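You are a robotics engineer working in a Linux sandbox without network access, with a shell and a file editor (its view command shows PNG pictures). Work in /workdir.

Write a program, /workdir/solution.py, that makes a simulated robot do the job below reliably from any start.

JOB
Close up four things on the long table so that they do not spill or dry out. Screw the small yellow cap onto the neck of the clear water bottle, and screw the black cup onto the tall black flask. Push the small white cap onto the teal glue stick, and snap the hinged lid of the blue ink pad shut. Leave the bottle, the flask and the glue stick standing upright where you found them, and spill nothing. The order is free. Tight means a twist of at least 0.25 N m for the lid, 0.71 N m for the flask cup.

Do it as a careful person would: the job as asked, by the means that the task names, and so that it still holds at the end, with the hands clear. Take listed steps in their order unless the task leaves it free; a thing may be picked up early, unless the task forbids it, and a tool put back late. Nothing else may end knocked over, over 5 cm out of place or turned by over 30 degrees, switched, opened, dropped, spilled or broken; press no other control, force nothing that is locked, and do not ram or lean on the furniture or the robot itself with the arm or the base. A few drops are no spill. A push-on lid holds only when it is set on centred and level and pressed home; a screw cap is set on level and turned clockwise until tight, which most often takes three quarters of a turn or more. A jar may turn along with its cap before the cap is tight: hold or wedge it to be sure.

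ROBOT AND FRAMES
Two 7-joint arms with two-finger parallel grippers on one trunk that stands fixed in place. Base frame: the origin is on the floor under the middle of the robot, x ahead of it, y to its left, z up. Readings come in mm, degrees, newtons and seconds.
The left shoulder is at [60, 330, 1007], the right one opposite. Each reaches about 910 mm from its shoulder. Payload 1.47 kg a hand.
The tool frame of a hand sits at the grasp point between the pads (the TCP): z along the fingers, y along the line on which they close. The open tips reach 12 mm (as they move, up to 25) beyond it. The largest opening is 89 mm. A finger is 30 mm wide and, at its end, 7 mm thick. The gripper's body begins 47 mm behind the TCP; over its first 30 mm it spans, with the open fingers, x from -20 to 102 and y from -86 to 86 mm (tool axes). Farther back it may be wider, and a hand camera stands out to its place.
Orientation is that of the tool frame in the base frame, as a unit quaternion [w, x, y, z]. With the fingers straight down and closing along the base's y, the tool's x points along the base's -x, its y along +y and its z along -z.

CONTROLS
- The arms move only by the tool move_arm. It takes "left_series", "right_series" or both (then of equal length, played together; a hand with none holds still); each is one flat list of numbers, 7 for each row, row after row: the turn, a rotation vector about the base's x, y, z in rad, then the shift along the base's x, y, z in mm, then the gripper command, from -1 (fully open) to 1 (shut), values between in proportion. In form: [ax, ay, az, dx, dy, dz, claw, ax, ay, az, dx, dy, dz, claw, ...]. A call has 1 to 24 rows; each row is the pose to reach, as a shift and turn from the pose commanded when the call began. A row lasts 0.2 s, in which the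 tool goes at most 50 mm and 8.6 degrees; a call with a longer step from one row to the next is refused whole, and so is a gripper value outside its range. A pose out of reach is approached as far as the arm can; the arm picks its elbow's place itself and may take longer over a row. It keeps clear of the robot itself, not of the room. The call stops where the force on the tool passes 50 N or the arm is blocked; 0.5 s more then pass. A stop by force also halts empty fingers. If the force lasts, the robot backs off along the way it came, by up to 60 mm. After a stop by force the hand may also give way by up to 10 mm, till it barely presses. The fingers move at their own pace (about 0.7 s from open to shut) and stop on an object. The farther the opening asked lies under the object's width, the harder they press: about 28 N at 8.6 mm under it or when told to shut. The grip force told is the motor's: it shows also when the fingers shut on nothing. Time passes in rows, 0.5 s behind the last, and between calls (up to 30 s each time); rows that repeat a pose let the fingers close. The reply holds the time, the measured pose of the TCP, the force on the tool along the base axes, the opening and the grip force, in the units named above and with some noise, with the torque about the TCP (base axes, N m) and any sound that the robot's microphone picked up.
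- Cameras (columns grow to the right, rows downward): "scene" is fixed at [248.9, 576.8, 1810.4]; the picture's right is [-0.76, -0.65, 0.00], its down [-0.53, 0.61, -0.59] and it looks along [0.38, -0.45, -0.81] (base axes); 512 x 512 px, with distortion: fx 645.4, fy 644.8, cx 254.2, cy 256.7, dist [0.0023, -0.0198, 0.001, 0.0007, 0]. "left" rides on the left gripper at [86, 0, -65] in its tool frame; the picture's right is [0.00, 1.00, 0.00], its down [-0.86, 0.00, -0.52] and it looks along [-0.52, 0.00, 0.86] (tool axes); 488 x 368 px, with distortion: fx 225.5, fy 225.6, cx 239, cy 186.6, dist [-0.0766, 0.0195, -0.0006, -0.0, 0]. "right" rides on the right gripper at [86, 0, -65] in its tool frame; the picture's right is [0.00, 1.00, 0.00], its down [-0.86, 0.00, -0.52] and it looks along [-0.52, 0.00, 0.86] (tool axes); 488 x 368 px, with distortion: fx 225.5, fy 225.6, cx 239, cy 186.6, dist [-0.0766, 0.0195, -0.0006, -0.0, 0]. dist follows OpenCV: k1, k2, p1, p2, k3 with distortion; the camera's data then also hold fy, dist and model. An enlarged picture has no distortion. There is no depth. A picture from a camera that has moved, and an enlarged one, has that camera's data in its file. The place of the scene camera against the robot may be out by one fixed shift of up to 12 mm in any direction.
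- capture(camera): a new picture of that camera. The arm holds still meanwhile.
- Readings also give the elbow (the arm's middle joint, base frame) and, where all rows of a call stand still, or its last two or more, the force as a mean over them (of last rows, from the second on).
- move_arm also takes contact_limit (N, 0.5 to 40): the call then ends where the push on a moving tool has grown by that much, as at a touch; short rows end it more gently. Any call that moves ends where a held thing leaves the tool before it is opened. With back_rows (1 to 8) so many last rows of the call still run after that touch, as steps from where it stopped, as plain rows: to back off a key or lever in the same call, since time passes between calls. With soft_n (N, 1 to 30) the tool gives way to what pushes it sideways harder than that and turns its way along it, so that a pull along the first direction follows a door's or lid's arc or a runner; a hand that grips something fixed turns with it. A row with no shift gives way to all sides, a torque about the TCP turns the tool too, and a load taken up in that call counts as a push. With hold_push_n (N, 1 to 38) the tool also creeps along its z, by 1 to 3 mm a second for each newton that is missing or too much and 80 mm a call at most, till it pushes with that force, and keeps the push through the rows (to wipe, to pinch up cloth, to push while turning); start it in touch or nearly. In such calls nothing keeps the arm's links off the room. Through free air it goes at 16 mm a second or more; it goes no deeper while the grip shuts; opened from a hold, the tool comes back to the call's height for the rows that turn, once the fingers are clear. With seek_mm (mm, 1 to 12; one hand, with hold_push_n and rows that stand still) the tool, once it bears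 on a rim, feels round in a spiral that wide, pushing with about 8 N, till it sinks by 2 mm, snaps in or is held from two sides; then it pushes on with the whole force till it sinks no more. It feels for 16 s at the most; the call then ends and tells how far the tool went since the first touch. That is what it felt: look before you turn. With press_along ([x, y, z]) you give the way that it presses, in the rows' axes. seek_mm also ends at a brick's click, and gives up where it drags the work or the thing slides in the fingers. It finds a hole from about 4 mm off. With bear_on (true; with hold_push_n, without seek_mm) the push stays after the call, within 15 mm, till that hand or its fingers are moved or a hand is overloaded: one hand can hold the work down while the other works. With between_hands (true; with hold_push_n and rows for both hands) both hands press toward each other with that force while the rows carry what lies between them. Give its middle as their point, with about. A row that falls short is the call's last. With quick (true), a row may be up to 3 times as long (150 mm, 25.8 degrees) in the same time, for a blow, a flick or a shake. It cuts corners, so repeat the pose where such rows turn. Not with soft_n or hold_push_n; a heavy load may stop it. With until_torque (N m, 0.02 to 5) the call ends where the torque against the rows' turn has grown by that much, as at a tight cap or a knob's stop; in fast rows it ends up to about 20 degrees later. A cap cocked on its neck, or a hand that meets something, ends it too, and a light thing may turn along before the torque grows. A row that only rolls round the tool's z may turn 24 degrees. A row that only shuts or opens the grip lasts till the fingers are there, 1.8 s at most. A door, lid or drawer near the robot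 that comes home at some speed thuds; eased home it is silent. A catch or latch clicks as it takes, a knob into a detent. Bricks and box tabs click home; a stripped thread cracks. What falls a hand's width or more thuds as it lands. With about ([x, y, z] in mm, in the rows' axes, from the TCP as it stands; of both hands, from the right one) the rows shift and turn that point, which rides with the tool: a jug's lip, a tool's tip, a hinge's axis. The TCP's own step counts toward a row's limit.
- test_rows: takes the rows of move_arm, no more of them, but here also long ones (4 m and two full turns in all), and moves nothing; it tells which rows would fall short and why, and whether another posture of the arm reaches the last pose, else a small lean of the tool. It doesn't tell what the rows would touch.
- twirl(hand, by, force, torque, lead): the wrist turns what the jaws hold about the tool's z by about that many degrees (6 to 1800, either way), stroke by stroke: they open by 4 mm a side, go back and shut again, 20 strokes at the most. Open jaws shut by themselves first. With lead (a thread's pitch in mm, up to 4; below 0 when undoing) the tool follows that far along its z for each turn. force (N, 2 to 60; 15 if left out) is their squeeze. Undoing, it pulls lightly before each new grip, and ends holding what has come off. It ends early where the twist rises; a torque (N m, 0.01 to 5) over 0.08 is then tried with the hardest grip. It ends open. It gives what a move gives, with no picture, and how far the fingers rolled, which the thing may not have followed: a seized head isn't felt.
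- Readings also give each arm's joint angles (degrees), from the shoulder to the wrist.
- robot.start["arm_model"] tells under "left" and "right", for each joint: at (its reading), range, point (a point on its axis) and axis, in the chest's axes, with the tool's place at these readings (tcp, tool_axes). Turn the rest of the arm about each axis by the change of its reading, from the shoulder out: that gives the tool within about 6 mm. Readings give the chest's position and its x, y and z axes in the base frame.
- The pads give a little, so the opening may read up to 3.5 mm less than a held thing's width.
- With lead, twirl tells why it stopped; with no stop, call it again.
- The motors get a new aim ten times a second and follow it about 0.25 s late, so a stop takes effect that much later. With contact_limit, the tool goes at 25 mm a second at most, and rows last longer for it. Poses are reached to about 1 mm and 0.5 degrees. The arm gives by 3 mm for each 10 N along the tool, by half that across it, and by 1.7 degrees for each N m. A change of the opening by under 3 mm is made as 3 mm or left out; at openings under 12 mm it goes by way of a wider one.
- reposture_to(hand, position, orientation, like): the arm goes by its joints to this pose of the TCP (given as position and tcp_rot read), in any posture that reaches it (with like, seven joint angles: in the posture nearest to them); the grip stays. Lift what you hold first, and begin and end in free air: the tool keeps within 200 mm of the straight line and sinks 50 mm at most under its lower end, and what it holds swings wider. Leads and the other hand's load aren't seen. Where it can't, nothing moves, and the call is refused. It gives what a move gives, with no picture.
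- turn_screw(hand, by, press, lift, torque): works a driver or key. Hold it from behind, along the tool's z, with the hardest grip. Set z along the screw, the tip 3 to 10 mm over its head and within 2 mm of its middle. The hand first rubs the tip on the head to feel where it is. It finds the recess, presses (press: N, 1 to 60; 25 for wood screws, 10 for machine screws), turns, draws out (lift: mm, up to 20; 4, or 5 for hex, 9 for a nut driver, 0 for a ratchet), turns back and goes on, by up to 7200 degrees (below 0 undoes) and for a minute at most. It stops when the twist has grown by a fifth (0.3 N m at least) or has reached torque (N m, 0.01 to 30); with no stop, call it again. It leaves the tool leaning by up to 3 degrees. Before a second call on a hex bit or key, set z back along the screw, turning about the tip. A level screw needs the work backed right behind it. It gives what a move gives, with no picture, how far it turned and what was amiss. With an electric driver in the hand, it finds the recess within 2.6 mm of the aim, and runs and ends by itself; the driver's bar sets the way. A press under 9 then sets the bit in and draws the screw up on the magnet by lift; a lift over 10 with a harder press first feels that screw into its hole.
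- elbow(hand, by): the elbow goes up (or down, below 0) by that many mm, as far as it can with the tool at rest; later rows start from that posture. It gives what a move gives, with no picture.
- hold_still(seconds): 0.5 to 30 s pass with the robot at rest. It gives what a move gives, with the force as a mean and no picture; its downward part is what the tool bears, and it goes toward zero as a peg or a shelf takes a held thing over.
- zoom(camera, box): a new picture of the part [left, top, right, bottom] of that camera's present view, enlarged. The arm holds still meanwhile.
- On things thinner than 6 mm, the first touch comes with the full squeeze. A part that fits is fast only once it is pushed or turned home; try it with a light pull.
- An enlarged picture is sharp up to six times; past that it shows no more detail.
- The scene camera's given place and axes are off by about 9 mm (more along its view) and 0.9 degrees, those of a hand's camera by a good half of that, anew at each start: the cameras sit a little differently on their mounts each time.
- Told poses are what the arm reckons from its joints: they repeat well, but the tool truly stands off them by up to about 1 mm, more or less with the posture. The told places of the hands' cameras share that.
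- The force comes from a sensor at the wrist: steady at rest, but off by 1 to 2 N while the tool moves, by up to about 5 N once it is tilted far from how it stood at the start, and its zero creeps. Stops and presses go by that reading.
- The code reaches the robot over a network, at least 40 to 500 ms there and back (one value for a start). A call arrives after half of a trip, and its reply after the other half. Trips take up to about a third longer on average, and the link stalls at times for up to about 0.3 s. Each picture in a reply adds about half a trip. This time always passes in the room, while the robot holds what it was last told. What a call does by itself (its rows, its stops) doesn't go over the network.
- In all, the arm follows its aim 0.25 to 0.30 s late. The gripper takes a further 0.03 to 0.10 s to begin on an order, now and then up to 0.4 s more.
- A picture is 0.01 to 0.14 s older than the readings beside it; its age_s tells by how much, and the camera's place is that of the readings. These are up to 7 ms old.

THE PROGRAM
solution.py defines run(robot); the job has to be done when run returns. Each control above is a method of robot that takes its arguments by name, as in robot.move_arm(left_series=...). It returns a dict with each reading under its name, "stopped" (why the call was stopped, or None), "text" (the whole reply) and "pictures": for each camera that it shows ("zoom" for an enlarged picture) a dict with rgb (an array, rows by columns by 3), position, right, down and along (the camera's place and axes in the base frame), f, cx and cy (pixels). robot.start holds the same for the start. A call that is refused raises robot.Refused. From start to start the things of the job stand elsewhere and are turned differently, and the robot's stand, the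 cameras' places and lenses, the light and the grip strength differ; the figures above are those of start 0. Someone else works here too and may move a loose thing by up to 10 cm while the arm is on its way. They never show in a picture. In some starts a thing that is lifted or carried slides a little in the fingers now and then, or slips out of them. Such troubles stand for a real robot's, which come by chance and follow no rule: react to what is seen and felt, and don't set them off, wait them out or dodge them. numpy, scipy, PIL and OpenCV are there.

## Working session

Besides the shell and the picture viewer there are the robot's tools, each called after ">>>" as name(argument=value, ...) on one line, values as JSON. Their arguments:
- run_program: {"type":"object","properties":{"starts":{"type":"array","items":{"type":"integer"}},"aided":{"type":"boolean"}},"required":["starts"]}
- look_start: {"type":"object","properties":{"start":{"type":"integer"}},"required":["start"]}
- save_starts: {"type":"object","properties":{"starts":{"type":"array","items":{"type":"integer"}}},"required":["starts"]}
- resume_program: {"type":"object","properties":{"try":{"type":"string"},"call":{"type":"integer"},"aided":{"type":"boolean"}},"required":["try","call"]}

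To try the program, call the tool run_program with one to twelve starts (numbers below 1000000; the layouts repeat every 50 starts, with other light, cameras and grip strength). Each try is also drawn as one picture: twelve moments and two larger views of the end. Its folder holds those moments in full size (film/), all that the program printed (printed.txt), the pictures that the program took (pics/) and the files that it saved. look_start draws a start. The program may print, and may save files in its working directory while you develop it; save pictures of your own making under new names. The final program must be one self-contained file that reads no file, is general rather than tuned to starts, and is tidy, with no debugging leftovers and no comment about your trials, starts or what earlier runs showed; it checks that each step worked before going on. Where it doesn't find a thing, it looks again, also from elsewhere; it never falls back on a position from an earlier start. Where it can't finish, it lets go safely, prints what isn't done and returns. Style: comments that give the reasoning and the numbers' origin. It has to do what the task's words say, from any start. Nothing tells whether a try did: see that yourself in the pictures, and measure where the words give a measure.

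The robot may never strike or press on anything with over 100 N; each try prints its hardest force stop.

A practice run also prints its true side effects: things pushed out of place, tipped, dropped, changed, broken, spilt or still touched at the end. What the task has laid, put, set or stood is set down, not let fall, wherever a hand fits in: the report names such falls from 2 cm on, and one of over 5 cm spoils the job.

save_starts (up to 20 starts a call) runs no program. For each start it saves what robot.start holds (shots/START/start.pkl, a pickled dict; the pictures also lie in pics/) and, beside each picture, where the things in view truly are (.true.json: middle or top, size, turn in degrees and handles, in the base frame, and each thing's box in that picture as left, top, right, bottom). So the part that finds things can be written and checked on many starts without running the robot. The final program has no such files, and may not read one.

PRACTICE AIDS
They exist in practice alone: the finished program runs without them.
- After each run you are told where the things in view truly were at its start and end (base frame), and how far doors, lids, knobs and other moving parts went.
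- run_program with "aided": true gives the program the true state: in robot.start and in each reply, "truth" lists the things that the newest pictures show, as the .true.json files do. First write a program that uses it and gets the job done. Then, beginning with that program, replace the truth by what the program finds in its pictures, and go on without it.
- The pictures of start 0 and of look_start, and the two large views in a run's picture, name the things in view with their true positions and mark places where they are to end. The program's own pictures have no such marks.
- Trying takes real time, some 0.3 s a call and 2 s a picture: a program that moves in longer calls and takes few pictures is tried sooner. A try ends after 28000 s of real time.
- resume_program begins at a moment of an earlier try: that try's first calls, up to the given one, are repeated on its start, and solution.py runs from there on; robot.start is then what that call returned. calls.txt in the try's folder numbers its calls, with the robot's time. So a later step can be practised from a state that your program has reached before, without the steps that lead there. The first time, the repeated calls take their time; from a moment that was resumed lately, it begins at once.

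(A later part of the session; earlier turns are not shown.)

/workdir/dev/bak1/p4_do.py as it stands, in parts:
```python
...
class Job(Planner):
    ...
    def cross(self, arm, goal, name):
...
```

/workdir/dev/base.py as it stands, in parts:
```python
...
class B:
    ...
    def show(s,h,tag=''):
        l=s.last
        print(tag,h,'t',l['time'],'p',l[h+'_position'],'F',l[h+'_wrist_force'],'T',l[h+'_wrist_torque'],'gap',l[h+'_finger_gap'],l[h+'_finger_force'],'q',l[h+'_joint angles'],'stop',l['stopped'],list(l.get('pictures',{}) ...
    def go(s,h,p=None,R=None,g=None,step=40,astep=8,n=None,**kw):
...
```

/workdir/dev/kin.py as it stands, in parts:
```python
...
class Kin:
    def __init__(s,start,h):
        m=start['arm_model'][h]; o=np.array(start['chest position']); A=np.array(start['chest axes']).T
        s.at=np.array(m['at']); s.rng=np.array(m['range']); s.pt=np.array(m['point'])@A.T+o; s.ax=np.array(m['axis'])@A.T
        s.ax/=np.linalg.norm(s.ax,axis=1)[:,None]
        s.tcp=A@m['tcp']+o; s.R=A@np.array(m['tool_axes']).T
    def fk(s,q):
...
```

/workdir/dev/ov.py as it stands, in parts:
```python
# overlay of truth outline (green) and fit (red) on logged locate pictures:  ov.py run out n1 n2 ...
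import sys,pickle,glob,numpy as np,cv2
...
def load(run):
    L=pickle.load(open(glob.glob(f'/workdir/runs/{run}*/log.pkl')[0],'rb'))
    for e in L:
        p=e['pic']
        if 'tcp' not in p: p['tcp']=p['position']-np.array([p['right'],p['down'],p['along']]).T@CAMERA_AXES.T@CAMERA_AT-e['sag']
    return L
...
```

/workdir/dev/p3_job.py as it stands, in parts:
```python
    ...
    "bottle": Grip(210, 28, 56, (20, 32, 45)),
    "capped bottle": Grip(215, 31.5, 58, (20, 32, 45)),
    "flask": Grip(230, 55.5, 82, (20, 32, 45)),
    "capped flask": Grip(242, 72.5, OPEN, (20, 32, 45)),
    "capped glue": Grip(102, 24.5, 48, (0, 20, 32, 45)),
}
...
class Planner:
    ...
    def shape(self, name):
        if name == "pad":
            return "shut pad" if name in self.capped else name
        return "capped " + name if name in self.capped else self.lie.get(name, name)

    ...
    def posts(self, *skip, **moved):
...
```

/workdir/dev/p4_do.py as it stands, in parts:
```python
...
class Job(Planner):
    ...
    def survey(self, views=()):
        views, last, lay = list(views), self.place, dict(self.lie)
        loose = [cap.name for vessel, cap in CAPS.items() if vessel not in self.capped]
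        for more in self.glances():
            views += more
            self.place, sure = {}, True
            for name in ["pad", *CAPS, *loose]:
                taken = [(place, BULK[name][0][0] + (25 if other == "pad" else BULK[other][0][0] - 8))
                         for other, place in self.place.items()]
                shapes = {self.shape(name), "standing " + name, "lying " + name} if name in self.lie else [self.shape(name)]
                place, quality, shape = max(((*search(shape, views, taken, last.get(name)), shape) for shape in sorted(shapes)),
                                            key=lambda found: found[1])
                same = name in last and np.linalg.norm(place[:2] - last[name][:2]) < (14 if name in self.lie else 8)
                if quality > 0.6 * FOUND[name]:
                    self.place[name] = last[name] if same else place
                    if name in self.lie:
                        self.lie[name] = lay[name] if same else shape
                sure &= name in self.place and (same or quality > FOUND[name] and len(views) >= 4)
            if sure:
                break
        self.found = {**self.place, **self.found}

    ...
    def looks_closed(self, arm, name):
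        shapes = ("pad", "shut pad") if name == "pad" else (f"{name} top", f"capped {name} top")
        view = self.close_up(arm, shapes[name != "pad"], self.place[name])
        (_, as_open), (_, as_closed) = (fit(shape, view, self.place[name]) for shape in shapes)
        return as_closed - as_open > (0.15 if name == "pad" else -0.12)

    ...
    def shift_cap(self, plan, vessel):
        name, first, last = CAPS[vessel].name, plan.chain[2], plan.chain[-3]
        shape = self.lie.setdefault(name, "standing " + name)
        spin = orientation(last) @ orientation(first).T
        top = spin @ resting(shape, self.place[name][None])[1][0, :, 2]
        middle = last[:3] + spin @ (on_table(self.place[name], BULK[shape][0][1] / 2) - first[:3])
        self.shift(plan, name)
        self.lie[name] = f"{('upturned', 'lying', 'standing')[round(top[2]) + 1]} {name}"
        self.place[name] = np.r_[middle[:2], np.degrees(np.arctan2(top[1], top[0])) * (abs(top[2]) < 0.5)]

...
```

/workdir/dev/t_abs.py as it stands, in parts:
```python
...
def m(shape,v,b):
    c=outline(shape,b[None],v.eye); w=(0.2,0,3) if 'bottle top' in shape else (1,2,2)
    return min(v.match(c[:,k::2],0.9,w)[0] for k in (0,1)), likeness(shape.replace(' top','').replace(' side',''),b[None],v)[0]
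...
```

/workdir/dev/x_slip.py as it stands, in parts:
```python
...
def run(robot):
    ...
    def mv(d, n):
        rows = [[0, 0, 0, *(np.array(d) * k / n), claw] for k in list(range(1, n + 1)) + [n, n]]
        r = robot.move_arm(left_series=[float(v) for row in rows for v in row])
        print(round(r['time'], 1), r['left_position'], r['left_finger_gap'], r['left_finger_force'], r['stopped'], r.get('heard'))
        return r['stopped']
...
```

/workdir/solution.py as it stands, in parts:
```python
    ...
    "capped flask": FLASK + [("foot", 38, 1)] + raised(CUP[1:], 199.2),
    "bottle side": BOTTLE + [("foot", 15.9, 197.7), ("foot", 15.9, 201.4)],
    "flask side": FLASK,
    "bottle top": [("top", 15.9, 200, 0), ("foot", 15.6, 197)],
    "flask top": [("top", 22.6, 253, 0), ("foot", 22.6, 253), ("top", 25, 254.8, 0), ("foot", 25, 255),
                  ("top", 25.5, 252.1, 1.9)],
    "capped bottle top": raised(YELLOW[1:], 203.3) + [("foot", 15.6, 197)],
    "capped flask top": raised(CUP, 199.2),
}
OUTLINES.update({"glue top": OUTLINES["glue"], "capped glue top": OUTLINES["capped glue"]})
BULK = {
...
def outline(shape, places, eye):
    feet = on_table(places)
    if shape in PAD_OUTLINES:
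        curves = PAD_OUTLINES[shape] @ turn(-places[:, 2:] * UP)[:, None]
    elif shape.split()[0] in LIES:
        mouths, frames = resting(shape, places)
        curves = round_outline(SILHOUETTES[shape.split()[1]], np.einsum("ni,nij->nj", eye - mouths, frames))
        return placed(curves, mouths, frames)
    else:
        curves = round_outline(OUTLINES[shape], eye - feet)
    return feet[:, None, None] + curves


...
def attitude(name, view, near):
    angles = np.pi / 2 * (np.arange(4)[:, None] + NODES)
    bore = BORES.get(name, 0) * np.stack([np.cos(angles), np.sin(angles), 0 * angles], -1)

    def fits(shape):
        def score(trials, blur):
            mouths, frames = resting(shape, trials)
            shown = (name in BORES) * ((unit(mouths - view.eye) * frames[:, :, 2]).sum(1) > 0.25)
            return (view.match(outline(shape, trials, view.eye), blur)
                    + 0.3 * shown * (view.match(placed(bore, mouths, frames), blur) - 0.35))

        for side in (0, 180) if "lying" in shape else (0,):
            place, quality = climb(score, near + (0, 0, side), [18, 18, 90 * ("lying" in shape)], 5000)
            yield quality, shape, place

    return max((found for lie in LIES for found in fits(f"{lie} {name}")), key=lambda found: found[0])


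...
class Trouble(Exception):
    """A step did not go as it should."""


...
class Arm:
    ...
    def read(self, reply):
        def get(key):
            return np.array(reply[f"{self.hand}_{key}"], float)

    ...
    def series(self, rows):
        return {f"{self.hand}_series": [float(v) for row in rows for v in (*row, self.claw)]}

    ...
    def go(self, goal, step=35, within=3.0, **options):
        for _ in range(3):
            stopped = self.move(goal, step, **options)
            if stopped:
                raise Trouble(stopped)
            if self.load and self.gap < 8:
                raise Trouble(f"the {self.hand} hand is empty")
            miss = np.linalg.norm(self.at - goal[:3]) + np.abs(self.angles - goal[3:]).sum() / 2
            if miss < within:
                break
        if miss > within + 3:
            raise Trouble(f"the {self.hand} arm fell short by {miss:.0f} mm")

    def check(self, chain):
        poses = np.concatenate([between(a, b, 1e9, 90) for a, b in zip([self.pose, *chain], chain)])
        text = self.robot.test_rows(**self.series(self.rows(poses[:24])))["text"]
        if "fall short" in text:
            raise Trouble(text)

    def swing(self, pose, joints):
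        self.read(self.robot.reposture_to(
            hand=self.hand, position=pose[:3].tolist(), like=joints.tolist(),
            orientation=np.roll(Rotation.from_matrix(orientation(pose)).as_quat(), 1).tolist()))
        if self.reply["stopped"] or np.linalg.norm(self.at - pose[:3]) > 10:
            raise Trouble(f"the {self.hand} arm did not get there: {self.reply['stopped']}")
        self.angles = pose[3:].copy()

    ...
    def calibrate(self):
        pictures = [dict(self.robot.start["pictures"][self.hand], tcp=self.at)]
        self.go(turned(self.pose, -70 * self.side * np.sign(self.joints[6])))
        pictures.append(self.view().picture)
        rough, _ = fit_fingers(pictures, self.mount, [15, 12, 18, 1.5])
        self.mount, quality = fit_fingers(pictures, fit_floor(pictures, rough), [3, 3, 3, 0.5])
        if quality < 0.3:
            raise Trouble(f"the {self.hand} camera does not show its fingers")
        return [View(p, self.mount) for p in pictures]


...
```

```bash
cd /workdir; mkdir -p dev/bak2; cp dev/p?_*.py dev/bak2/; cat > dev/p1_see.py <<'E'
"""Close up the water bottle, the flask, the glue stick and the ink pad on the long table.

The program repeats one cycle: survey the table with both hand cameras, plan one step, do it, take the hands clear.
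A step closes one thing or prepares for that: it brings a vessel to where both hands reach it, moves one out of the
way, puts it back, or rights a fallen cap. Each step looks closely at what it is about to touch and checks its own
result. One that goes wrong ends with the hands clear, and the next cycle starts from what is then seen.

Units are mm, degrees, N and N m, in the robot's base frame. A place on the table is (x, y, turn).
"""
import itertools
from collections import namedtuple

import cv2
import numpy as np
from scipy.optimize import least_squares
from scipy.spatial import ConvexHull
from scipy.spatial.transform import Rotation

# ------------------------------------------------------------------------------------------------------------ seeing

UP = np.array([0.0, 0.0, 1.0])
TABLE = 720.5  # Height of the table top as the arms read it. It stands in for the depth that the cameras lack.
# A hand camera's nominal place and axes (right, down, along) in the tool frame, from the robot's description.
CAMERA_AT = np.array([86.0, 0.0, -65.0])
CAMERA_AXES = np.array([[0, 1, 0], [-0.8558, 0, -0.5173], [-0.5173, 0, 0.8558]]).T
NODES = np.linspace(0, 1, 12)  # Where along an edge the picture is sampled.


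def raised(parts, lift):
    """The same outline parts, higher up."""
    return [(kind, radius, height + lift, *more) for kind, radius, height, *more in parts]


# Outlines of the round things, measured in enlarged pictures. Each part is (kind, radius, height over the foot, ...):
# "foot" is the near half of a ring, "side" the two flanks with their length, "top" the far half of a rim with the
# radius to which its edge is rounded.
YELLOW = [("foot", 15.8, 0), ("side", 15.7, 1, 9), ("top", 12.5, 10, 3.0)]
WHITE = [("foot", 12.5, 0), ("side", 12.5, 1, 26), ("top", 11.0, 27.2, 1.6), ("foot", 12.5, 27.6), ("foot", 11.4, 28.8)]
CUP = [("foot", 37.1, 0.3), ("side", 36.4, 3, 25), ("side", 35, 30, 26), ("top", 27.7, 59.5, 6.3)]
GLUE = [("foot", 12.5, 0), ("side", 12.5, 2, 64)]
BOTTLE = [("side", 31, 15, 40), ("side", 32.2, 63, 50), ("foot", 32, 63.3), ("foot", 32, 113)]
FLASK = [("side", 37.5, 4, 184), ("foot", 38, 189.5)]
OUTLINES = {
    # Whole things, for the survey.
    "yellow": YELLOW, "white": WHITE, "cup": CUP,
    "glue": GLUE + [("top", 8, 88, 0), ("foot", 8, 81.8), ("side", 8, 82, 6)],
    "bottle": BOTTLE + [("top", 15.9, 200, 0), ("foot", 15.6, 197)],
    "flask": FLASK + [("foot", 38, 1), ("side", 27.4, 204, 44), ("top", 25.5, 252.1, 1.9), ("top", 22.6, 253, 0),
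                      ("foot", 22.6, 253)],
    "capped glue": GLUE + raised(WHITE, 68),
    "capped bottle": BOTTLE + raised(YELLOW[2:], 203.3) + [("foot", 15.6, 197)],
    "capped flask": FLASK + [("foot", 38, 1)] + raised(CUP[1:], 199.2),
    # What the holding hand sees from the side.
    "bottle side": BOTTLE + [("foot", 15.9, 197.7), ("foot", 15.9, 201.4)],
    "flask side": FLASK,
    # What a hand sees from close above. The bottle's clear neck hardly shows, but its yellow ring does.
    "bottle top": [("top", 15.9, 200, 0), ("foot", 15.6, 197)],
    "flask top": [("top", 22.6, 253, 0), ("foot", 22.6, 253), ("top", 25, 254.8, 0), ("foot", 25, 255),
                  ("top", 25.5, 252.1, 1.9)],
    "capped bottle top": raised(YELLOW[1:], 203.3) + [("foot", 15.6, 197)],
    "capped flask top": raised(CUP, 199.2),
}
OUTLINES.update({"glue top": OUTLINES["glue"], "capped glue top": OUTLINES["capped glue"]})

# A cap that has fallen may rest in three ways, given by the tilt of its axis. Its silhouette tells them apart, helped
# by the radius of its bore where that shows.
LIES = {"standing": 0, "lying": 90, "upturned": 180}
SILHOUETTES = {"yellow": YELLOW, "white": WHITE[:3], "cup": CUP}
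BORES = {"white": 10.0, "cup": 30.3}

# Upright cylinders (radius, height) that enclose each thing; those of the vessels include the cap.
BULK = {
    "yellow": [(16, 13)], "white": [(12.5, 29)], "cup": [(37, 66)], "glue": [(12.5, 97)],
    "bottle": [(32, 160), (19, 217)], "flask": [(38, 265)],
}
BULK.update({f"{lie} {name}": [(np.hypot(radius, height / 2), 2 * radius) if lie == "lying" else (radius, height)]
             for lie in LIES for name in SILHOUETTES for radius, height in BULK[name]})

# Spots of known colour on each thing: (colour, distance from its axis toward the camera, height).
COLOURS = {
    "yellow": [("yellow", 0, 13), ("yellow", 8, 13)],
    "white": [("white", 0, 29), ("white", 6, 29)],
    "cup": [("dark", 0, 66), ("dark", 20, 66), ("dark", -20, 66), ("dark", 36, 20), ("dark", 36, 40)],
    "glue": [("teal", 12, 15), ("teal", 12, 35), ("teal", 12, 55)],
    "bottle": [("green", 32, 65), ("green", 32, 69), ("white", 32, 100), ("yellow", 15, 199)],
    "flask": [("dark", 38, 20), ("dark", 38, 70), ("dark", 38, 120), ("dark", 38, 170), ("dark", 28, 225)],
}


def turn(vector):
    """The rotation matrix of a rotation vector in degrees."""
    return Rotation.from_rotvec(np.radians(vector)).as_matrix()


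def unit(v):
    return v / np.maximum(np.linalg.norm(v, axis=-1, keepdims=True), 1e-9)


def ramp(value, zero, one):
    """A soft threshold, rising or falling."""
    return np.clip((value - zero) / (one - zero), 0, 1)


def lines(ends):
    """Sample points along straight edges that are given by their ends."""
    ends = np.array(ends, float)
    return ends[:, :1] + NODES[:, None] * (ends[:, 1:] - ends[:, :1])


def on_table(place, height=0.0):
    """The point at this height over a place on the table."""
    place = np.asarray(place, float)
    return np.concatenate([place[..., :2], np.full(place.shape[:-1] + (1,), TABLE + height)], -1)


def round_outline(parts, eye):
    """The curves that a round thing shows to each eye, all in the thing's own frame; left and right ones alternate."""
    far, bearing = np.hypot(eye[:, :1], eye[:, 1:2]), np.arctan2(eye[:, 1:2], eye[:, :1])
    curves = []
    for kind, radius, height, *more in parts:
        graze = np.arccos(np.minimum(radius / far, 1))  # Where the line of sight touches the ring.
        for sign in (1, -1):
            if kind == "side":  # Flanks don't show to an eye that is nearly on the axis.
                angle, r, h = graze, radius, height + NODES * more[0] * (graze > 0.4)
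            else:  # Seen from below, near and far halves change places.
                angle = graze + (np.pi * ((kind == "top") == (eye[:, 2:] > height)) - graze) * NODES
                slope = np.arctan2(np.abs(radius - far * np.cos(angle)), np.abs(eye[:, 2:] - height))
                r, h = radius + sum(more) * np.cos(slope), height + sum(more) * np.sin(slope)
            angle = bearing + sign * angle + 0 * NODES
            curves.append(np.stack([r * np.cos(angle), r * np.sin(angle), h + 0 * angle], -1))
    return np.stack(curves, 1)


class View:
    """A hand camera's picture, with the camera's true mount (place, axes) in the tool frame."""

    def __init__(self, picture, mount):
        told = np.array([picture["right"], picture["down"], picture["along"]]).T
        self.picture, self.maps = picture, {}
        self.tcp, self.tool = picture["tcp"], Rotation.from_matrix(told @ CAMERA_AXES.T).as_matrix()
        self.eye, self.axes = self.tcp + self.tool @ mount[0], self.tool @ mount[1]

    def pixels(self, points):
        """Project points by OpenCV's lens model; enlarged pictures have no distortion."""
        p = self.picture
        local = ((points - self.eye) @ self.axes).astype(np.float32)
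        depth = np.maximum(local[..., 2], 20)
        x, y = local[..., 0] / depth, local[..., 1] / depth
        if "dist" in p:
            k1, k2, p1, p2, k3 = map(float, p["dist"])
            r = x * x + y * y
            s = 1 + r * (k1 + r * (k2 + r * k3))
            x, y = (x * s + 2 * p1 * x * y + p2 * (r + 2 * x * x),
                    y * s + 2 * p2 * x * y + p1 * (r + 2 * y * y))
        return np.stack([p["cx"] + p["f"] * x, p["cy"] + p.get("fy", p["f"]) * y], -1)

    @staticmethod
    def read(image, pixels):
        """The image's values at these pixels, zero outside it."""
        flat = np.clip(pixels, -9, 9999).astype(np.float32).reshape(len(pixels), -1, 2)
        return cv2.remap(image, flat, None, cv2.INTER_LINEAR).reshape(pixels.shape[:-1] + image.shape[2:])

    def colour(self, name):
        """How much each pixel has of a colour, from 0 to 1.

        Exposure varies, so hues go by each channel's share and brightness by the picture's median. Each ramp spans the
        gap between the thing's own value and that of the brown table top.
        """
        if name not in self.maps:
            rgb = cv2.GaussianBlur(self.picture["rgb"].astype(np.float32), (0, 0), 0.7)
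            r, g, b = np.moveaxis(rgb / (rgb.sum(2, keepdims=True) + 15), 2, 0)
            light = rgb.mean(2) / np.median(rgb)
            self.maps.update(
                yellow=ramp(g - b, 0.06, 0.16) * ramp(r - g, 0.16, 0.1),
                teal=ramp(g - r, 0.08, 0.18) * ramp(abs(g - b), 0.14, 0.08),
                blue=ramp(b - g, 0.06, 0.13),
                green=ramp(g - r, 0.03, 0.1) * ramp(g - b, 0, 0.04),
                white=ramp(light, 1.3, 2.0) * ramp(abs(r - b), 0.12, 0.07),
                dark=np.maximum(ramp(light, 0.7, 0.45), ramp(light, 1.5, 1.0) * ramp(b - r, -0.03, 0.01))
                * ramp(b - g, 0.12, 0.07))
        return self.maps[name]

    def edges(self, weights, blur):
        """The gradient tensor over the weighted Lab channels.

        It is scaled by the strongest edge nearby, so that black on dark wood counts like white on it. The floor of 0.7
        Lab units keeps the camera's grain from counting.
        """
        if (weights, blur) not in self.maps:
            lab = cv2.cvtColor(self.picture["rgb"].astype(np.float32) / 255, cv2.COLOR_RGB2Lab)
            lab = cv2.GaussianBlur(lab * np.float32(weights), (0, 0), blur)
            gx, gy = (cv2.Scharr(lab, -1, *order, scale=blur / 32) for order in ((1, 0), (0, 1)))
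            tensor = np.dstack([(gx * gx).sum(2), (gx * gy).sum(2), (gy * gy).sum(2)])
            size = 2 * int(2 * blur + 1) + 1
            strongest = cv2.dilate(np.sqrt(tensor[..., 0] + tensor[..., 2]), np.ones((size, size)))
            self.maps[weights, blur] = tensor / (strongest[..., None] + 0.7) ** 2
        return self.maps[weights, blur]

    def match(self, curves, blur, weights=(1, 2, 2)):
        """For each set of curves, how well edges run along it: 1 at best, about 0 on mere texture.

        Hue counts double by default, because shadows and wood grain change mainly the lightness.
        """
        at = self.pixels(curves)
        tx, ty = np.moveaxis(np.gradient(at, axis=-2), -1, 0)
        xx, xy, yy = np.moveaxis(self.read(self.edges(weights, blur), at), -1, 0)
        across = np.sqrt(np.maximum(xx * ty * ty - 2 * xy * tx * ty + yy * tx * tx, 0))
        along = np.sqrt(np.maximum(xx * tx * tx + 2 * xy * tx * ty + yy * ty * ty, 0))
        return (across - along).sum((1, 2)) / (np.hypot(tx, ty).sum((1, 2)) + 1e-6)


def climb(score, centre, span, samples=3000):
    """The best parameters within about centre +- span, and their score.

    Edge scores have many local peaks, so this scatters guesses and closes in on the best few, at first on a blurred
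    picture. The last steps are a 600th of the span, well under a pixel.
    """
    random = np.random.default_rng(0)
    span = np.array(span, float)
    guesses = centre + span * random.uniform(-1, 1, (samples, len(span)))
    for stage in range(11):
        values = score(guesses, 2.0 if stage < 3 else 0.9)
        best = guesses[np.argsort(-values)[:20 if stage < 3 else 6]]
        steps = span * 0.08 * 0.68 ** stage * random.normal(size=(300, len(span)))
        guesses = np.vstack([best, best[random.integers(len(best), size=300)] + steps])
    return best[0], values.max()


# The cameras sit some 5 mm and half a degree off their nominal mounts, while the white cap has under 1 mm of play.
# So each is calibrated against its own open fingers, whose edges these are in the tool frame.
FINGER = [((17.7, 50.5, -28), (17.7, 50.5, 5)), ((17.7, 46, 7.45), (17.7, 49.7, 7.45)),
          ((-9.3, 44.4, 9.7), (10.7, 44.4, 9.7)), ((-14, 44.4, -24), (-14, 44.4, 5))]
FINGERS = lines(np.concatenate([FINGER, np.multiply(FINGER, (1, -1, 1))]))


def fit_fingers(pictures, mount, span):
    """Shift the mount and roll it about the tool's z until the fingers show where they are; also gives the score."""
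    views = [View(p, mount) for p in pictures]

    def score(guesses, blur):
        points = (FINGERS - mount[0] - guesses[:, None, None, :3]) @ turn(guesses[:, 3:] * UP)[:, None] + mount[0]
        return np.mean([v.match(v.tcp + points @ v.tool.T, blur) for v in views], 0)

    best, quality = climb(score, np.zeros(4), span, 20000)
    return (mount[0] + best[:3], turn(best[3] * UP) @ mount[1]), quality


def fit_floor(pictures, mount):
    """Lean the mount until two pictures, taken before and after a turn of the wrist, agree about the floor.

    The fingers are too near to tell a lean from a shift; the floor is far enough. With under 20 features on it, the
    mount stays as it is.
    """
    sift = cv2.SIFT_create(1500, contrastThreshold=0.02)
    greys = [cv2.normalize(cv2.cvtColor(p["rgb"], cv2.COLOR_RGB2GRAY), None, 0, 255, cv2.NORM_MINMAX) for p in pictures]
    found = [sift.detectAndCompute(grey, None) for grey in greys]
    if min(len(keys) for keys, _ in found) < 20:
        return mount
    pairs = [(a.queryIdx, a.trainIdx) for a, b in cv2.BFMatcher().knnMatch(found[0][1], found[1][1], k=2)
             if a.distance < 0.8 * b.distance]
    if len(pairs) < 20:
        return mount
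    rays = []
    for p, (keys, _), chosen in zip(pictures, found, zip(*pairs)):
        lens = np.array([[p["f"], 0, p["cx"]], [0, p["fy"], p["cy"]], [0, 0, 1]])
        pixels = np.array([[keys[i].pt] for i in chosen]) - 0.25  # SIFT's doubling of the picture adds a quarter pixel.
        rays.append(np.c_[cv2.undistortPoints(pixels, lens, np.array(p["dist"], float))[:, 0], np.ones(len(chosen))])

    def misses(lean):
        spots = []
        for p, ray in zip(pictures, rays):
            view = View(p, (mount[0], turn([*lean, 0]) @ mount[1]))
            ray = ray @ view.axes.T
            spots.append(view.eye[:2] - ray[:, :2] * view.eye[2] / np.minimum(ray[:, 2:], -0.1))
        return spots[0] - spots[1]

    on_floor = np.linalg.norm(misses([0, 0]), axis=1) < 45  # What is higher up misses by more than a lean explains.
    if on_floor.sum() < 20:
        return mount
    best = least_squares(lambda lean: misses(lean)[on_floor].ravel(), [0.0, 0.0], loss="cauchy", f_scale=2.5)
    return mount[0], turn([*best.x, 0]) @ mount[1]


# The ink pad's edges. It measures 72 by 110, with the hinge at +x, on the side away from the robot; the open lid leans
# back by 10 degrees.
PAD_OUTLINES = {
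    "pad": lines([((-36, -55, 0), (-36, 55, 0)), ((-36, -55, 9), (34, -55, 9)), ((-36, 55, 9), (34, 55, 9)),
                  ((38, -55, 14), (48, -55, 80)), ((38, 55, 14), (48, 55, 80)), ((49, -53, 82), (49, 53, 82))]),
    "shut pad": lines([((-36, -53, 12), (-36, 53, 12)), ((36, -53, 17), (36, 53, 17)),
                       ((-34, -55, 15), (34, -55, 15)), ((-34, 55, 15), (34, 55, 15))]),
}


def likeness(shape, places, view):
    """How well the picture's colours suit this shape at each place, from 0 to 1."""
    feet = on_table(places)
    toward = unit((view.eye - feet) * (1, 1, 0))
    if shape in PAD_OUTLINES:
        spots = [("blue", feet + (x, y, 12)) for x in (-22, 22) for y in (-40, 40)]
    else:
        spots = [(colour, feet + r * toward + h * UP) for colour, r, h in COLOURS[shape.split()[-1]]]
    return np.mean([view.read(view.colour(colour), view.pixels(p)) for colour, p in spots], 0)


def resting(shape, places):
    """Mouths and axes of a cap with its middle over each place. A lying cap's top points along the place's turn."""
    lie, name = shape.split()
    frames = turn(places[:, 2:] * UP) @ turn([0, LIES[lie], 0])
    return on_table(places, BULK[shape][0][1] / 2) - BULK[name][0][1] / 2 * frames[:, :, 2], frames


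def placed(curves, origins, frames):
    return origins[:, None, None] + curves @ np.swapaxes(frames, 1, 2)[:, None]


def outline(shape, places, eye):
    """The curves that this shape would show to the eye at each place."""
    feet = on_table(places)
    if shape in PAD_OUTLINES:
        return placed(PAD_OUTLINES[shape], feet, turn(places[:, 2:] * UP))
    if shape.split()[0] in LIES:
        mouths, frames = resting(shape, places)
        curves = round_outline(SILHOUETTES[shape.split()[1]], np.einsum("ni,nij->nj", eye - mouths, frames))
        return placed(curves, mouths, frames)
    return feet[:, None, None] + round_outline(OUTLINES[shape], eye - feet)


def channels(shape):
    """Lab weights for a close look. The clear bottle is full of reflections, so its top goes by yellowness."""
    return (0.2, 0, 3) if "bottle top" in shape else (1, 2, 2)


def fit(shape, view, near):
    """The best place for this shape within 14 mm (twice a survey's error) of another, and its score."""
    return climb(lambda guesses, blur: view.match(outline(shape, guesses, view.eye), blur, channels(shape)),
                 near, [14, 14, 20 * ("pad" in shape)])


def is_there(shape, view, place):
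    """Whether a fitted outline really is the thing.

    One flank alone may lie along any edge, so both must match: a true flank scores 0.24 or more, a chance one under
    0.14. The pad's straight edges prove less and are backed by its colour.
    """
    curves = outline(shape, place[None], view.eye)
    if shape in PAD_OUTLINES:
        return view.match(curves, 0.9)[0] > 0.22 and likeness(shape, place[None], view)[0] > 0.2
    return min(view.match(curves[:, flank::2], 0.9, channels(shape))[0] for flank in (0, 1)) > 0.17


def attitude(name, view, near):
    """How a cap that may have fallen rests: (score, shape, place)."""
    angles = np.pi / 2 * (np.arange(4)[:, None] + NODES)
    bore = BORES.get(name, 0) * np.stack([np.cos(angles), np.sin(angles), 0 * angles], -1)

    def fits(shape):
        def score(guesses, blur):
            # Where the mouth would face the camera, a bore that shows speaks for the guess, a missing one against it.
            mouths, frames = resting(shape, guesses)
            shown = (name in BORES) * ((unit(mouths - view.eye) * frames[:, :, 2]).sum(1) > 0.25)
            return (view.match(outline(shape, guesses, view.eye), blur)
                    + 0.3 * shown * (view.match(placed(bore, mouths, frames), blur) - 0.35))

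        for side in (0, 180) if "lying" in shape else (0,):
            place, quality = climb(score, near + (0, 0, side), [18, 18, 90 * ("lying" in shape)], 5000)
            yield quality, shape, place

    return max((found for lie in LIES for found in fits(f"{lie} {name}")), key=lambda found: found[0])


def fit_held(curves, view, foot, down):
    """Where a held cap's foot really is in the tool frame, and how the cap leans about the fingers' line.

    The fingers centre it sideways. It may have slid down by as much as they overlap it, up to 26 mm, or pivoted
    between them. Straying costs a little, so that a faint picture doesn't invent a slide.
    """
    ways = np.array([np.cross((0, 1, 0), down), (0, 1, 0), down])

    def moved(points, guesses):
        return (points + (guesses[:, :3] @ ways)[:, None, None]) @ turn(guesses[:, 3:] * (0, -1, 0))[:, None]

    def score(guesses, blur):
        strayed = np.minimum(np.abs(guesses) * (0.012, 0.005, 0.012, 0.008), 0.05).sum(1)
        return view.match(view.tcp + moved(foot + curves, guesses) @ view.tool.T, blur) - strayed

    near, wide = climb(score, np.zeros(4), [2, 1.5, 2, 3], 6000), climb(score, (0, 0, 12, 0), [3, 1.5, 14, 14], 12000)
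    best, _ = max(near, wide, key=lambda found: found[1])
    return moved(foot, best[None])[0, 0, 0], best[3]


def search(shape, views, taken, last):
    """Find a shape anywhere in the arms' reach: its place, and its score in the two views that show it best.

    Colour picks the candidates and edges decide among them. A thing on the floor would seem to stand at another place
    in each view, so it scores low. Taken (place, radius) are left out, and the last known place is favoured.
    """
    def colours(places):
        return np.array([likeness(shape, places, v) for v in views])

    def each(places):
        edges = np.array([v.match(outline(shape, places, v.eye), 1.2) for v in views])
        return edges * (0.2 + 0.8 * colours(places))

    grid = np.moveaxis(np.mgrid[200:960:6.0, -620:720:6.0, 0:1][..., 0], 0, -1)
    tint = colours(grid.reshape(-1, 3)).sum(0).reshape(grid.shape[:2])
    tint -= 0.7 * cv2.blur(tint, (25, 25))  # A thing is a patch that stands out within 150 mm, not a wide area.
    for place, radius in taken:
        tint[np.linalg.norm(grid[..., :2] - place[:2], axis=-1) < radius] = -np.inf
    count = 3000 if "cup" in shape or "flask" in shape else 800  # Shadows are dark too.
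    grid = grid.reshape(-1, 3)[np.argsort(-tint.ravel())[:count]]
    if "lying" in shape:
        grid = np.concatenate([grid[::2] + (0, 0, azimuth) for azimuth in range(0, 180, 30)])
    scores = each(grid).sum(0)
    if last is not None:  # It is there still, or within the 10 cm by which someone may move it.
        away = np.linalg.norm(grid[:, :2] - last[:2], axis=1)
        scores *= 1 + 0.25 * (away < 12) + 0.25 * (away < 120)
    near = grid[scores.argmax()] + np.mgrid[-6:7:2, -6:7:2, 0:1].reshape(3, -1).T
    scores = each(near)
    best = scores.sum(0).argmax()
    return near[best], np.sort(scores[:, best])[-2:].mean()
E
cat > dev/p2_move.py <<'E'


# ------------------------------------------------------------------------------------------------------------ moving
# A pose is (x, y, z, yaw, tilt, roll) of the TCP. With no tilt the fingers point down and the camera is on the side
# that the yaw points to; a tilt raises the fingertips toward that side; the roll is about the fingers.

OPEN = 88.7  # The widest opening.
HIGH = 1090.0  # From here on the hand passes over everything: the capped flask ends at 985.


class Trouble(Exception):
    """A step did not go as it should."""


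def orientation(pose):
    """The tool's axes at a pose, as columns."""
    angles = np.asarray(pose, float)[..., 3:] * (1, -1, 1)
    return Rotation.from_euler("ZYZ", angles, degrees=True).as_matrix() * (1, -1, -1)


def outward(pose):
    """The level direction of a pose's yaw."""
    return np.array([np.cos(np.radians(pose[3])), np.sin(np.radians(pose[3])), 0])


def shifted(pose, shift):
    return pose + np.r_[shift, 0, 0, 0]


def turned(pose, yaw):
    return pose + (0, 0, 0, yaw, 0, 0)


def backed(pose, distance):
    """The pose drawn back along the fingers."""
    return shifted(pose, -distance * orientation(pose)[:, 2])


def between(a, b, step, turn_step):
    """Poses from a (left out) to b, at most this many mm and degrees apart."""
    count = max(np.linalg.norm((b - a)[:3]) / step, np.abs((b - a)[3:]).sum() / turn_step)
    return np.linspace(a, b, int(count) + 2)[1:]


def fingertip(gap):
    """How far the tips reach past the TCP. They swing on 55 mm links, from 12 mm when open to 25 mm."""
    return np.sqrt(55 ** 2 - (gap / 2 - 8.9) ** 2) - 30


def hand_balls(gap):
    """Balls (x, y, z, radius) in the tool frame that cover fingers, links, gripper body, wrist and camera."""
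    tip, side = fingertip(gap), gap / 2
    half = [(x, side + 3.5, tip - z, 5) for x in (-11, 0, 11) for z in (4, 14, 24, 34)]
    half += [(0, side + 13, tip - 46, 17), (0, side + 26, tip - 62, 17), (0, side / 2 + 30, -75, 19),
             (0, 20, -67, 20), (0, 18, -110, 39)]
    middle = [(0, 0, -150, 48), (0, 0, -195, 48), (0, 0, -245, 55), (-50, 0, -105, 30),
              (86, 0, -65, 23), (55, 0, -95, 22)]
    return np.concatenate([half, np.multiply(half, (1, -1, 1, 1)), middle])


def place_balls(balls, poses):
    """The tool's balls at all these poses, in the base frame."""
    centres = poses[:, None, :3] + balls[:, :3] @ np.swapaxes(orientation(poses), 1, 2)
    return np.c_[centres.reshape(-1, 3), np.tile(balls[:, 3], len(poses))]


def room(balls, posts):
    """The least gap between balls and posts, which are upright cylinders (x, y, radius, low, high)."""
    x, y, radius, low, high = posts.T
    beside = np.hypot(balls[:, :1] - x, balls[:, 1:2] - y) - radius
    over = np.maximum(balls[:, 2:3] - high, low - balls[:, 2:3])
    return (np.hypot(np.maximum(beside, 0), np.maximum(over, 0)) - balls[:, 3:]).min()


def clearance(chain, balls, posts):
    """The least gap along a chain of poses."""
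    poses = np.concatenate([chain[:1]] + [between(a, b, 12, 12) for a, b in zip(chain, chain[1:])])
    return room(place_balls(balls, poses), posts)


class Arm:
    """One arm: its model for planning, its last readings, its moves and its camera."""

    def __init__(self, robot, hand):
        self.robot, self.hand = robot, hand
        self.side = 1 if hand == "left" else -1
        model = robot.start["arm_model"][hand]
        chest, axes = np.array(robot.start["chest position"]), np.array(robot.start["chest axes"])
        self.zero, self.limits = np.array(model["at"]), np.array(model["range"])
        self.pivots, self.hinges = chest + model["point"] @ axes, unit(model["axis"] @ axes)
        self.tool = chest + model["tcp"] @ axes, (model["tool_axes"] @ axes).T
        self.shoulder = self.pivots[0]
        self.mount = CAMERA_AT, CAMERA_AXES
        self.claw, self.parked = -1.0, False
        self.load, self.unladen = None, 0.0  # What the hand holds, and the upward force read before it took that.
        self.read(robot.start)
        self.angles = np.array([np.degrees(np.arctan2(self.axes[1, 0], self.axes[0, 0])), 0, 0])

    def forward(self, joints):
        """The TCP, the tool's axes, and a point and the axis of each joint, at these joint angles."""
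        spin, shift, pivots, hinges = np.eye(3), np.zeros(3), [], []
        for step, pivot, hinge in zip(turn(self.hinges * (joints - self.zero)[:, None]), self.pivots, self.hinges):
            pivots.append(spin @ pivot + shift)
            hinges.append(spin @ hinge)
            shift, spin = shift + spin @ (pivot - step @ pivot), spin @ step
        return spin @ self.tool[0] + shift, spin @ self.tool[1], np.array(pivots), np.array(hinges)

    def inverse(self, pose, joints):
        """Joint angles near the given ones that reach a pose 8 degrees clear of their limits, or None.

        This is damped least squares, in which 300 mm count like one radian.
        """
        goal = orientation(pose)
        for _ in range(50):
            tcp, axes, pivots, hinges = self.forward(joints)
            error = np.r_[(pose[:3] - tcp) / 300, Rotation.from_matrix(goal @ axes.T).as_rotvec()]
            size = np.linalg.norm(error)
            if size < 2e-3:
                return joints
            jacobian = np.r_[np.cross(hinges, tcp - pivots).T / 300, hinges.T]
            step = jacobian.T @ np.linalg.solve(jacobian @ jacobian.T + 0.003 * np.eye(6), error * min(1, 0.4 / size))
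            joints = np.clip(joints + np.degrees(step), self.limits[:, 0] + 8, self.limits[:, 1] - 8)
        return None

    def bearing(self, point):
        """The yaw that points from the shoulder to a point."""
        return np.degrees(np.arctan2(point[1] - self.shoulder[1], point[0] - self.shoulder[0]))

    def stretch(self, pose):
        """From the shoulder to the wrist joint, which lies 247 behind the TCP and 76 aside. The arm spans about 640."""
        along = orientation(pose)[:, 2]
        reach = pose[:3] - 247 * along - self.shoulder
        return np.hypot(reach @ along, np.linalg.norm(np.cross(reach, along)) - 76)

    def above(self, pose, level=HIGH):
        """The pose raised to a level, and drawn toward the shoulder if it is out of reach up there."""
        pose = np.r_[pose[:2], max(pose[2], level), pose[3:]]
        inward = unit((self.shoulder - pose[:3]) * (1, 1, 0))
        for _ in range(30):
            if self.stretch(pose) < 625:
                break
            pose = shifted(pose, 10 * inward)
        return pose

    def postures(self, chain):
        """Joint angles along a chain of poses, elbow up, or None. A hand rolled over needs the forearm rolled too."""
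        swing = -self.side * self.bearing(chain[0])
        wrists = [(0, 60, 0)] if abs(chain[0][5]) < 135 else [(150 * s, 35, 0) for s in (-self.side, self.side)]
        for wrist in wrists:
            found = [np.array([swing, 10, 0, 100, *wrist], float)]
            for pose in chain:
                found.append(self.inverse(pose, found[-1]))
                if found[-1] is None:
                    break
            else:
                return found[1:]
        return None

    def forearm(self, joints):
        """Balls that cover the forearm, and the crook that it makes beside the wrist."""
        _, _, pivots, hinges = self.forward(joints)
        back = hinges[4] * np.sign(hinges[4] @ (pivots[3] - pivots[4]))
        straight = [[*(pivots[4] + d * back), 52] for d in range(0, 341, 56)]
        crook = [[*(pivots[4] + d * back + self.side * aside * hinges[5]), 44]
                 for d, aside in ((0, 62), (50, 62), (100, 42))]
        return np.array(straight + crook)

    def as_posts(self, pose, joints):
        """Hand and forearm as obstacles for the other arm."""
        balls = np.r_[place_balls(hand_balls(OPEN), pose[None]), self.forearm(joints)]
        return np.c_[balls[:, :2], balls[:, 3], balls[:, 2] - balls[:, 3], balls[:, 2] + balls[:, 3]]

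    def read(self, reply):
        def get(key):
            return np.array(reply[f"{self.hand}_{key}"], float)

        self.reply, self.at = reply, get("position")
        self.axes = Rotation.from_quat(np.roll(get("tcp_rot"), -1)).as_matrix()
        self.force, self.torque = get("wrist_force"), get("wrist_torque")
        self.gap, self.joints = get("finger_gap"), get("joint angles")

    @property
    def pose(self):
        return np.r_[self.at, self.angles]

    @property
    def eye(self):
        return self.at + self.axes @ self.mount[0]

    @property
    def sideways(self):
        """Whether the hand comes from the side, as the one that steadies a vessel does."""
        return self.angles[1] > 60

    def series(self, rows):
        return {f"{self.hand}_series": [float(v) for row in rows for v in (*row, self.claw)]}

    def rows(self, poses):
        """Poses as turns and shifts from the measured pose, so that each move also mends what the last one missed."""
        spins = Rotation.from_matrix(orientation(poses) @ self.axes.T).as_rotvec()
        return list(np.c_[spins, poses[:, :3] - self.at])

    def play(self, rows, **options):
        """Run rows and tell why they stopped, if they did.

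        A first turn over a row's 8.6 degrees is split, and two more rows at the end let the lagging arm arrive.
        """
        lead = int(np.degrees(np.linalg.norm(rows[0][:3])) / 8)
        rows = list(np.linspace(np.zeros(6), rows[0], lead + 2)[1:-1]) + rows + rows[-1:] * 2
        self.read(self.robot.move_arm(**self.series(rows), **options))
        return self.reply["stopped"]

    def follow(self, poses, **options):
        """Pass through poses, in calls that stay under 24 rows.

        A quaternion can't count whole turns, so the angles are taken from the point of the way that suits it best.
        """
        for first in range(0, len(poses), 20):
            part = poses[first:first + 20]
            passed = np.concatenate([between(a, b, 1e9, 0.25) for a, b in zip([self.pose, *part], part)])
            stopped = self.play(self.rows(part), **options)
            self.angles = passed[(orientation(passed) * self.axes).sum((1, 2)).argmax(), 3:]
            if stopped:
                return stopped
        return None

    def move(self, goal, step=35, **options):
        """Move straight, by this many mm in each row of 0.2 s; tells why it stopped, if it did."""
        return self.follow(between(self.pose, goal, step, 6.5), **options)

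    def go(self, goal, step=35, within=3.0, **options):
        """Move straight and make sure of having arrived, with the load still in the hand."""
        for _ in range(3):
            stopped = self.move(goal, step, **options)
            if stopped:
                raise Trouble(stopped)
            if self.load and self.gap < 8:  # The thinnest load is 13 mm.
                raise Trouble(f"the {self.hand} hand is empty")
            miss = np.linalg.norm(self.at - goal[:3]) + np.abs(self.angles - goal[3:]).sum() / 2
            if miss < within:
                break
        if miss > within + 3:
            raise Trouble(f"the {self.hand} arm fell short by {miss:.0f} mm")

    def check(self, chain):
        """Have the robot confirm that it can follow a chain of poses from where it is."""
        poses = np.concatenate([between(a, b, 1e9, 90) for a, b in zip([self.pose, *chain], chain)])
        text = self.robot.test_rows(**self.series(self.rows(poses[:24])))["text"]
        if "fall short" in text:
            raise Trouble(text)

    def swing(self, pose, joints):
        """Go to a pose in a chosen posture. The way isn't straight, so this is only for an empty hand, high up."""
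        self.read(self.robot.reposture_to(
            hand=self.hand, position=pose[:3].tolist(), like=joints.tolist(),
            orientation=np.roll(Rotation.from_matrix(orientation(pose)).as_quat(), 1).tolist()))
        if self.reply["stopped"] or np.linalg.norm(self.at - pose[:3]) > 10:
            raise Trouble(f"the {self.hand} arm did not get there: {self.reply['stopped']}")
        self.angles = pose[3:].copy()

    def grip(self, gap):
        self.claw = float(np.clip(1 - 2 * gap / OPEN, -1, 1))
        self.play([np.zeros(6)])

    def nudge(self, shift):
        """Shift the commanded pose. Against something firm, each mm adds about 1.5 N."""
        return self.play([np.r_[0, 0, 0, shift]])

    def feel(self):
        """Force and torque at rest, averaged over three readings."""
        readings = []
        for _ in range(3):
            self.read(self.robot.hold_still(seconds=0.5))
            readings.append([self.force, self.torque])
        return np.mean(readings, 0)

    def view(self, points=None):
        """A picture: the whole view, or the part around these points, enlarged up to the six times that are sharp.

        It is tied to the TCP's own reading, so that what is seen and where the hand goes share their errors.
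        """
        if points is None:
            picture = self.robot.capture(camera=self.hand)["pictures"][self.hand]
        else:
            wide = self.robot.start["pictures"][self.hand]
            now = dict(wide, tcp=self.at, **dict(zip(("right", "down", "along"), (self.axes @ CAMERA_AXES).T)))
            pixels = View(now, self.mount).pixels(points.reshape(-1, 3))
            size = np.array(wide["rgb"].shape[1::-1])
            half = size * np.clip((np.ptp(pixels, axis=0) / size).max(), 1 / 6, 1) / 2
            middle = np.clip((pixels.min(0) + pixels.max(0)) / 2, half, size - half)
            box = [int(round(v)) for v in (*(middle - half), *(middle + half))]
            picture = self.robot.zoom(camera=self.hand, box=box)["pictures"]["zoom"]
        return View(dict(picture, tcp=self.at), self.mount)

    def calibrate(self):
        """Find the camera's mount from two pictures, with the wrist turned toward the middle of its range between."""
        pictures = [dict(self.robot.start["pictures"][self.hand], tcp=self.at)]
        self.go(turned(self.pose, -70 * self.side * np.sign(self.joints[6])))
        pictures.append(self.view().picture)
        rough, _ = fit_fingers(pictures, self.mount, [15, 12, 18, 1.5])  # Three times the mount's stated error.
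        self.mount, quality = fit_fingers(pictures, fit_floor(pictures, rough), [3, 3, 3, 0.5])
        if quality < 0.3:  # The black fingers score about 0.5.
            raise Trouble(f"the {self.hand} camera does not show its fingers")
        return [View(p, self.mount) for p in pictures]
E
grep -h "^cal" runs/02*/printed.txt runs/03*/printed.txt | awk '{print $NF}' | sort -n | head -5 | tr '\n' ' '
```

```text
0.46 0.47 0.48 0.48 0.48 
```

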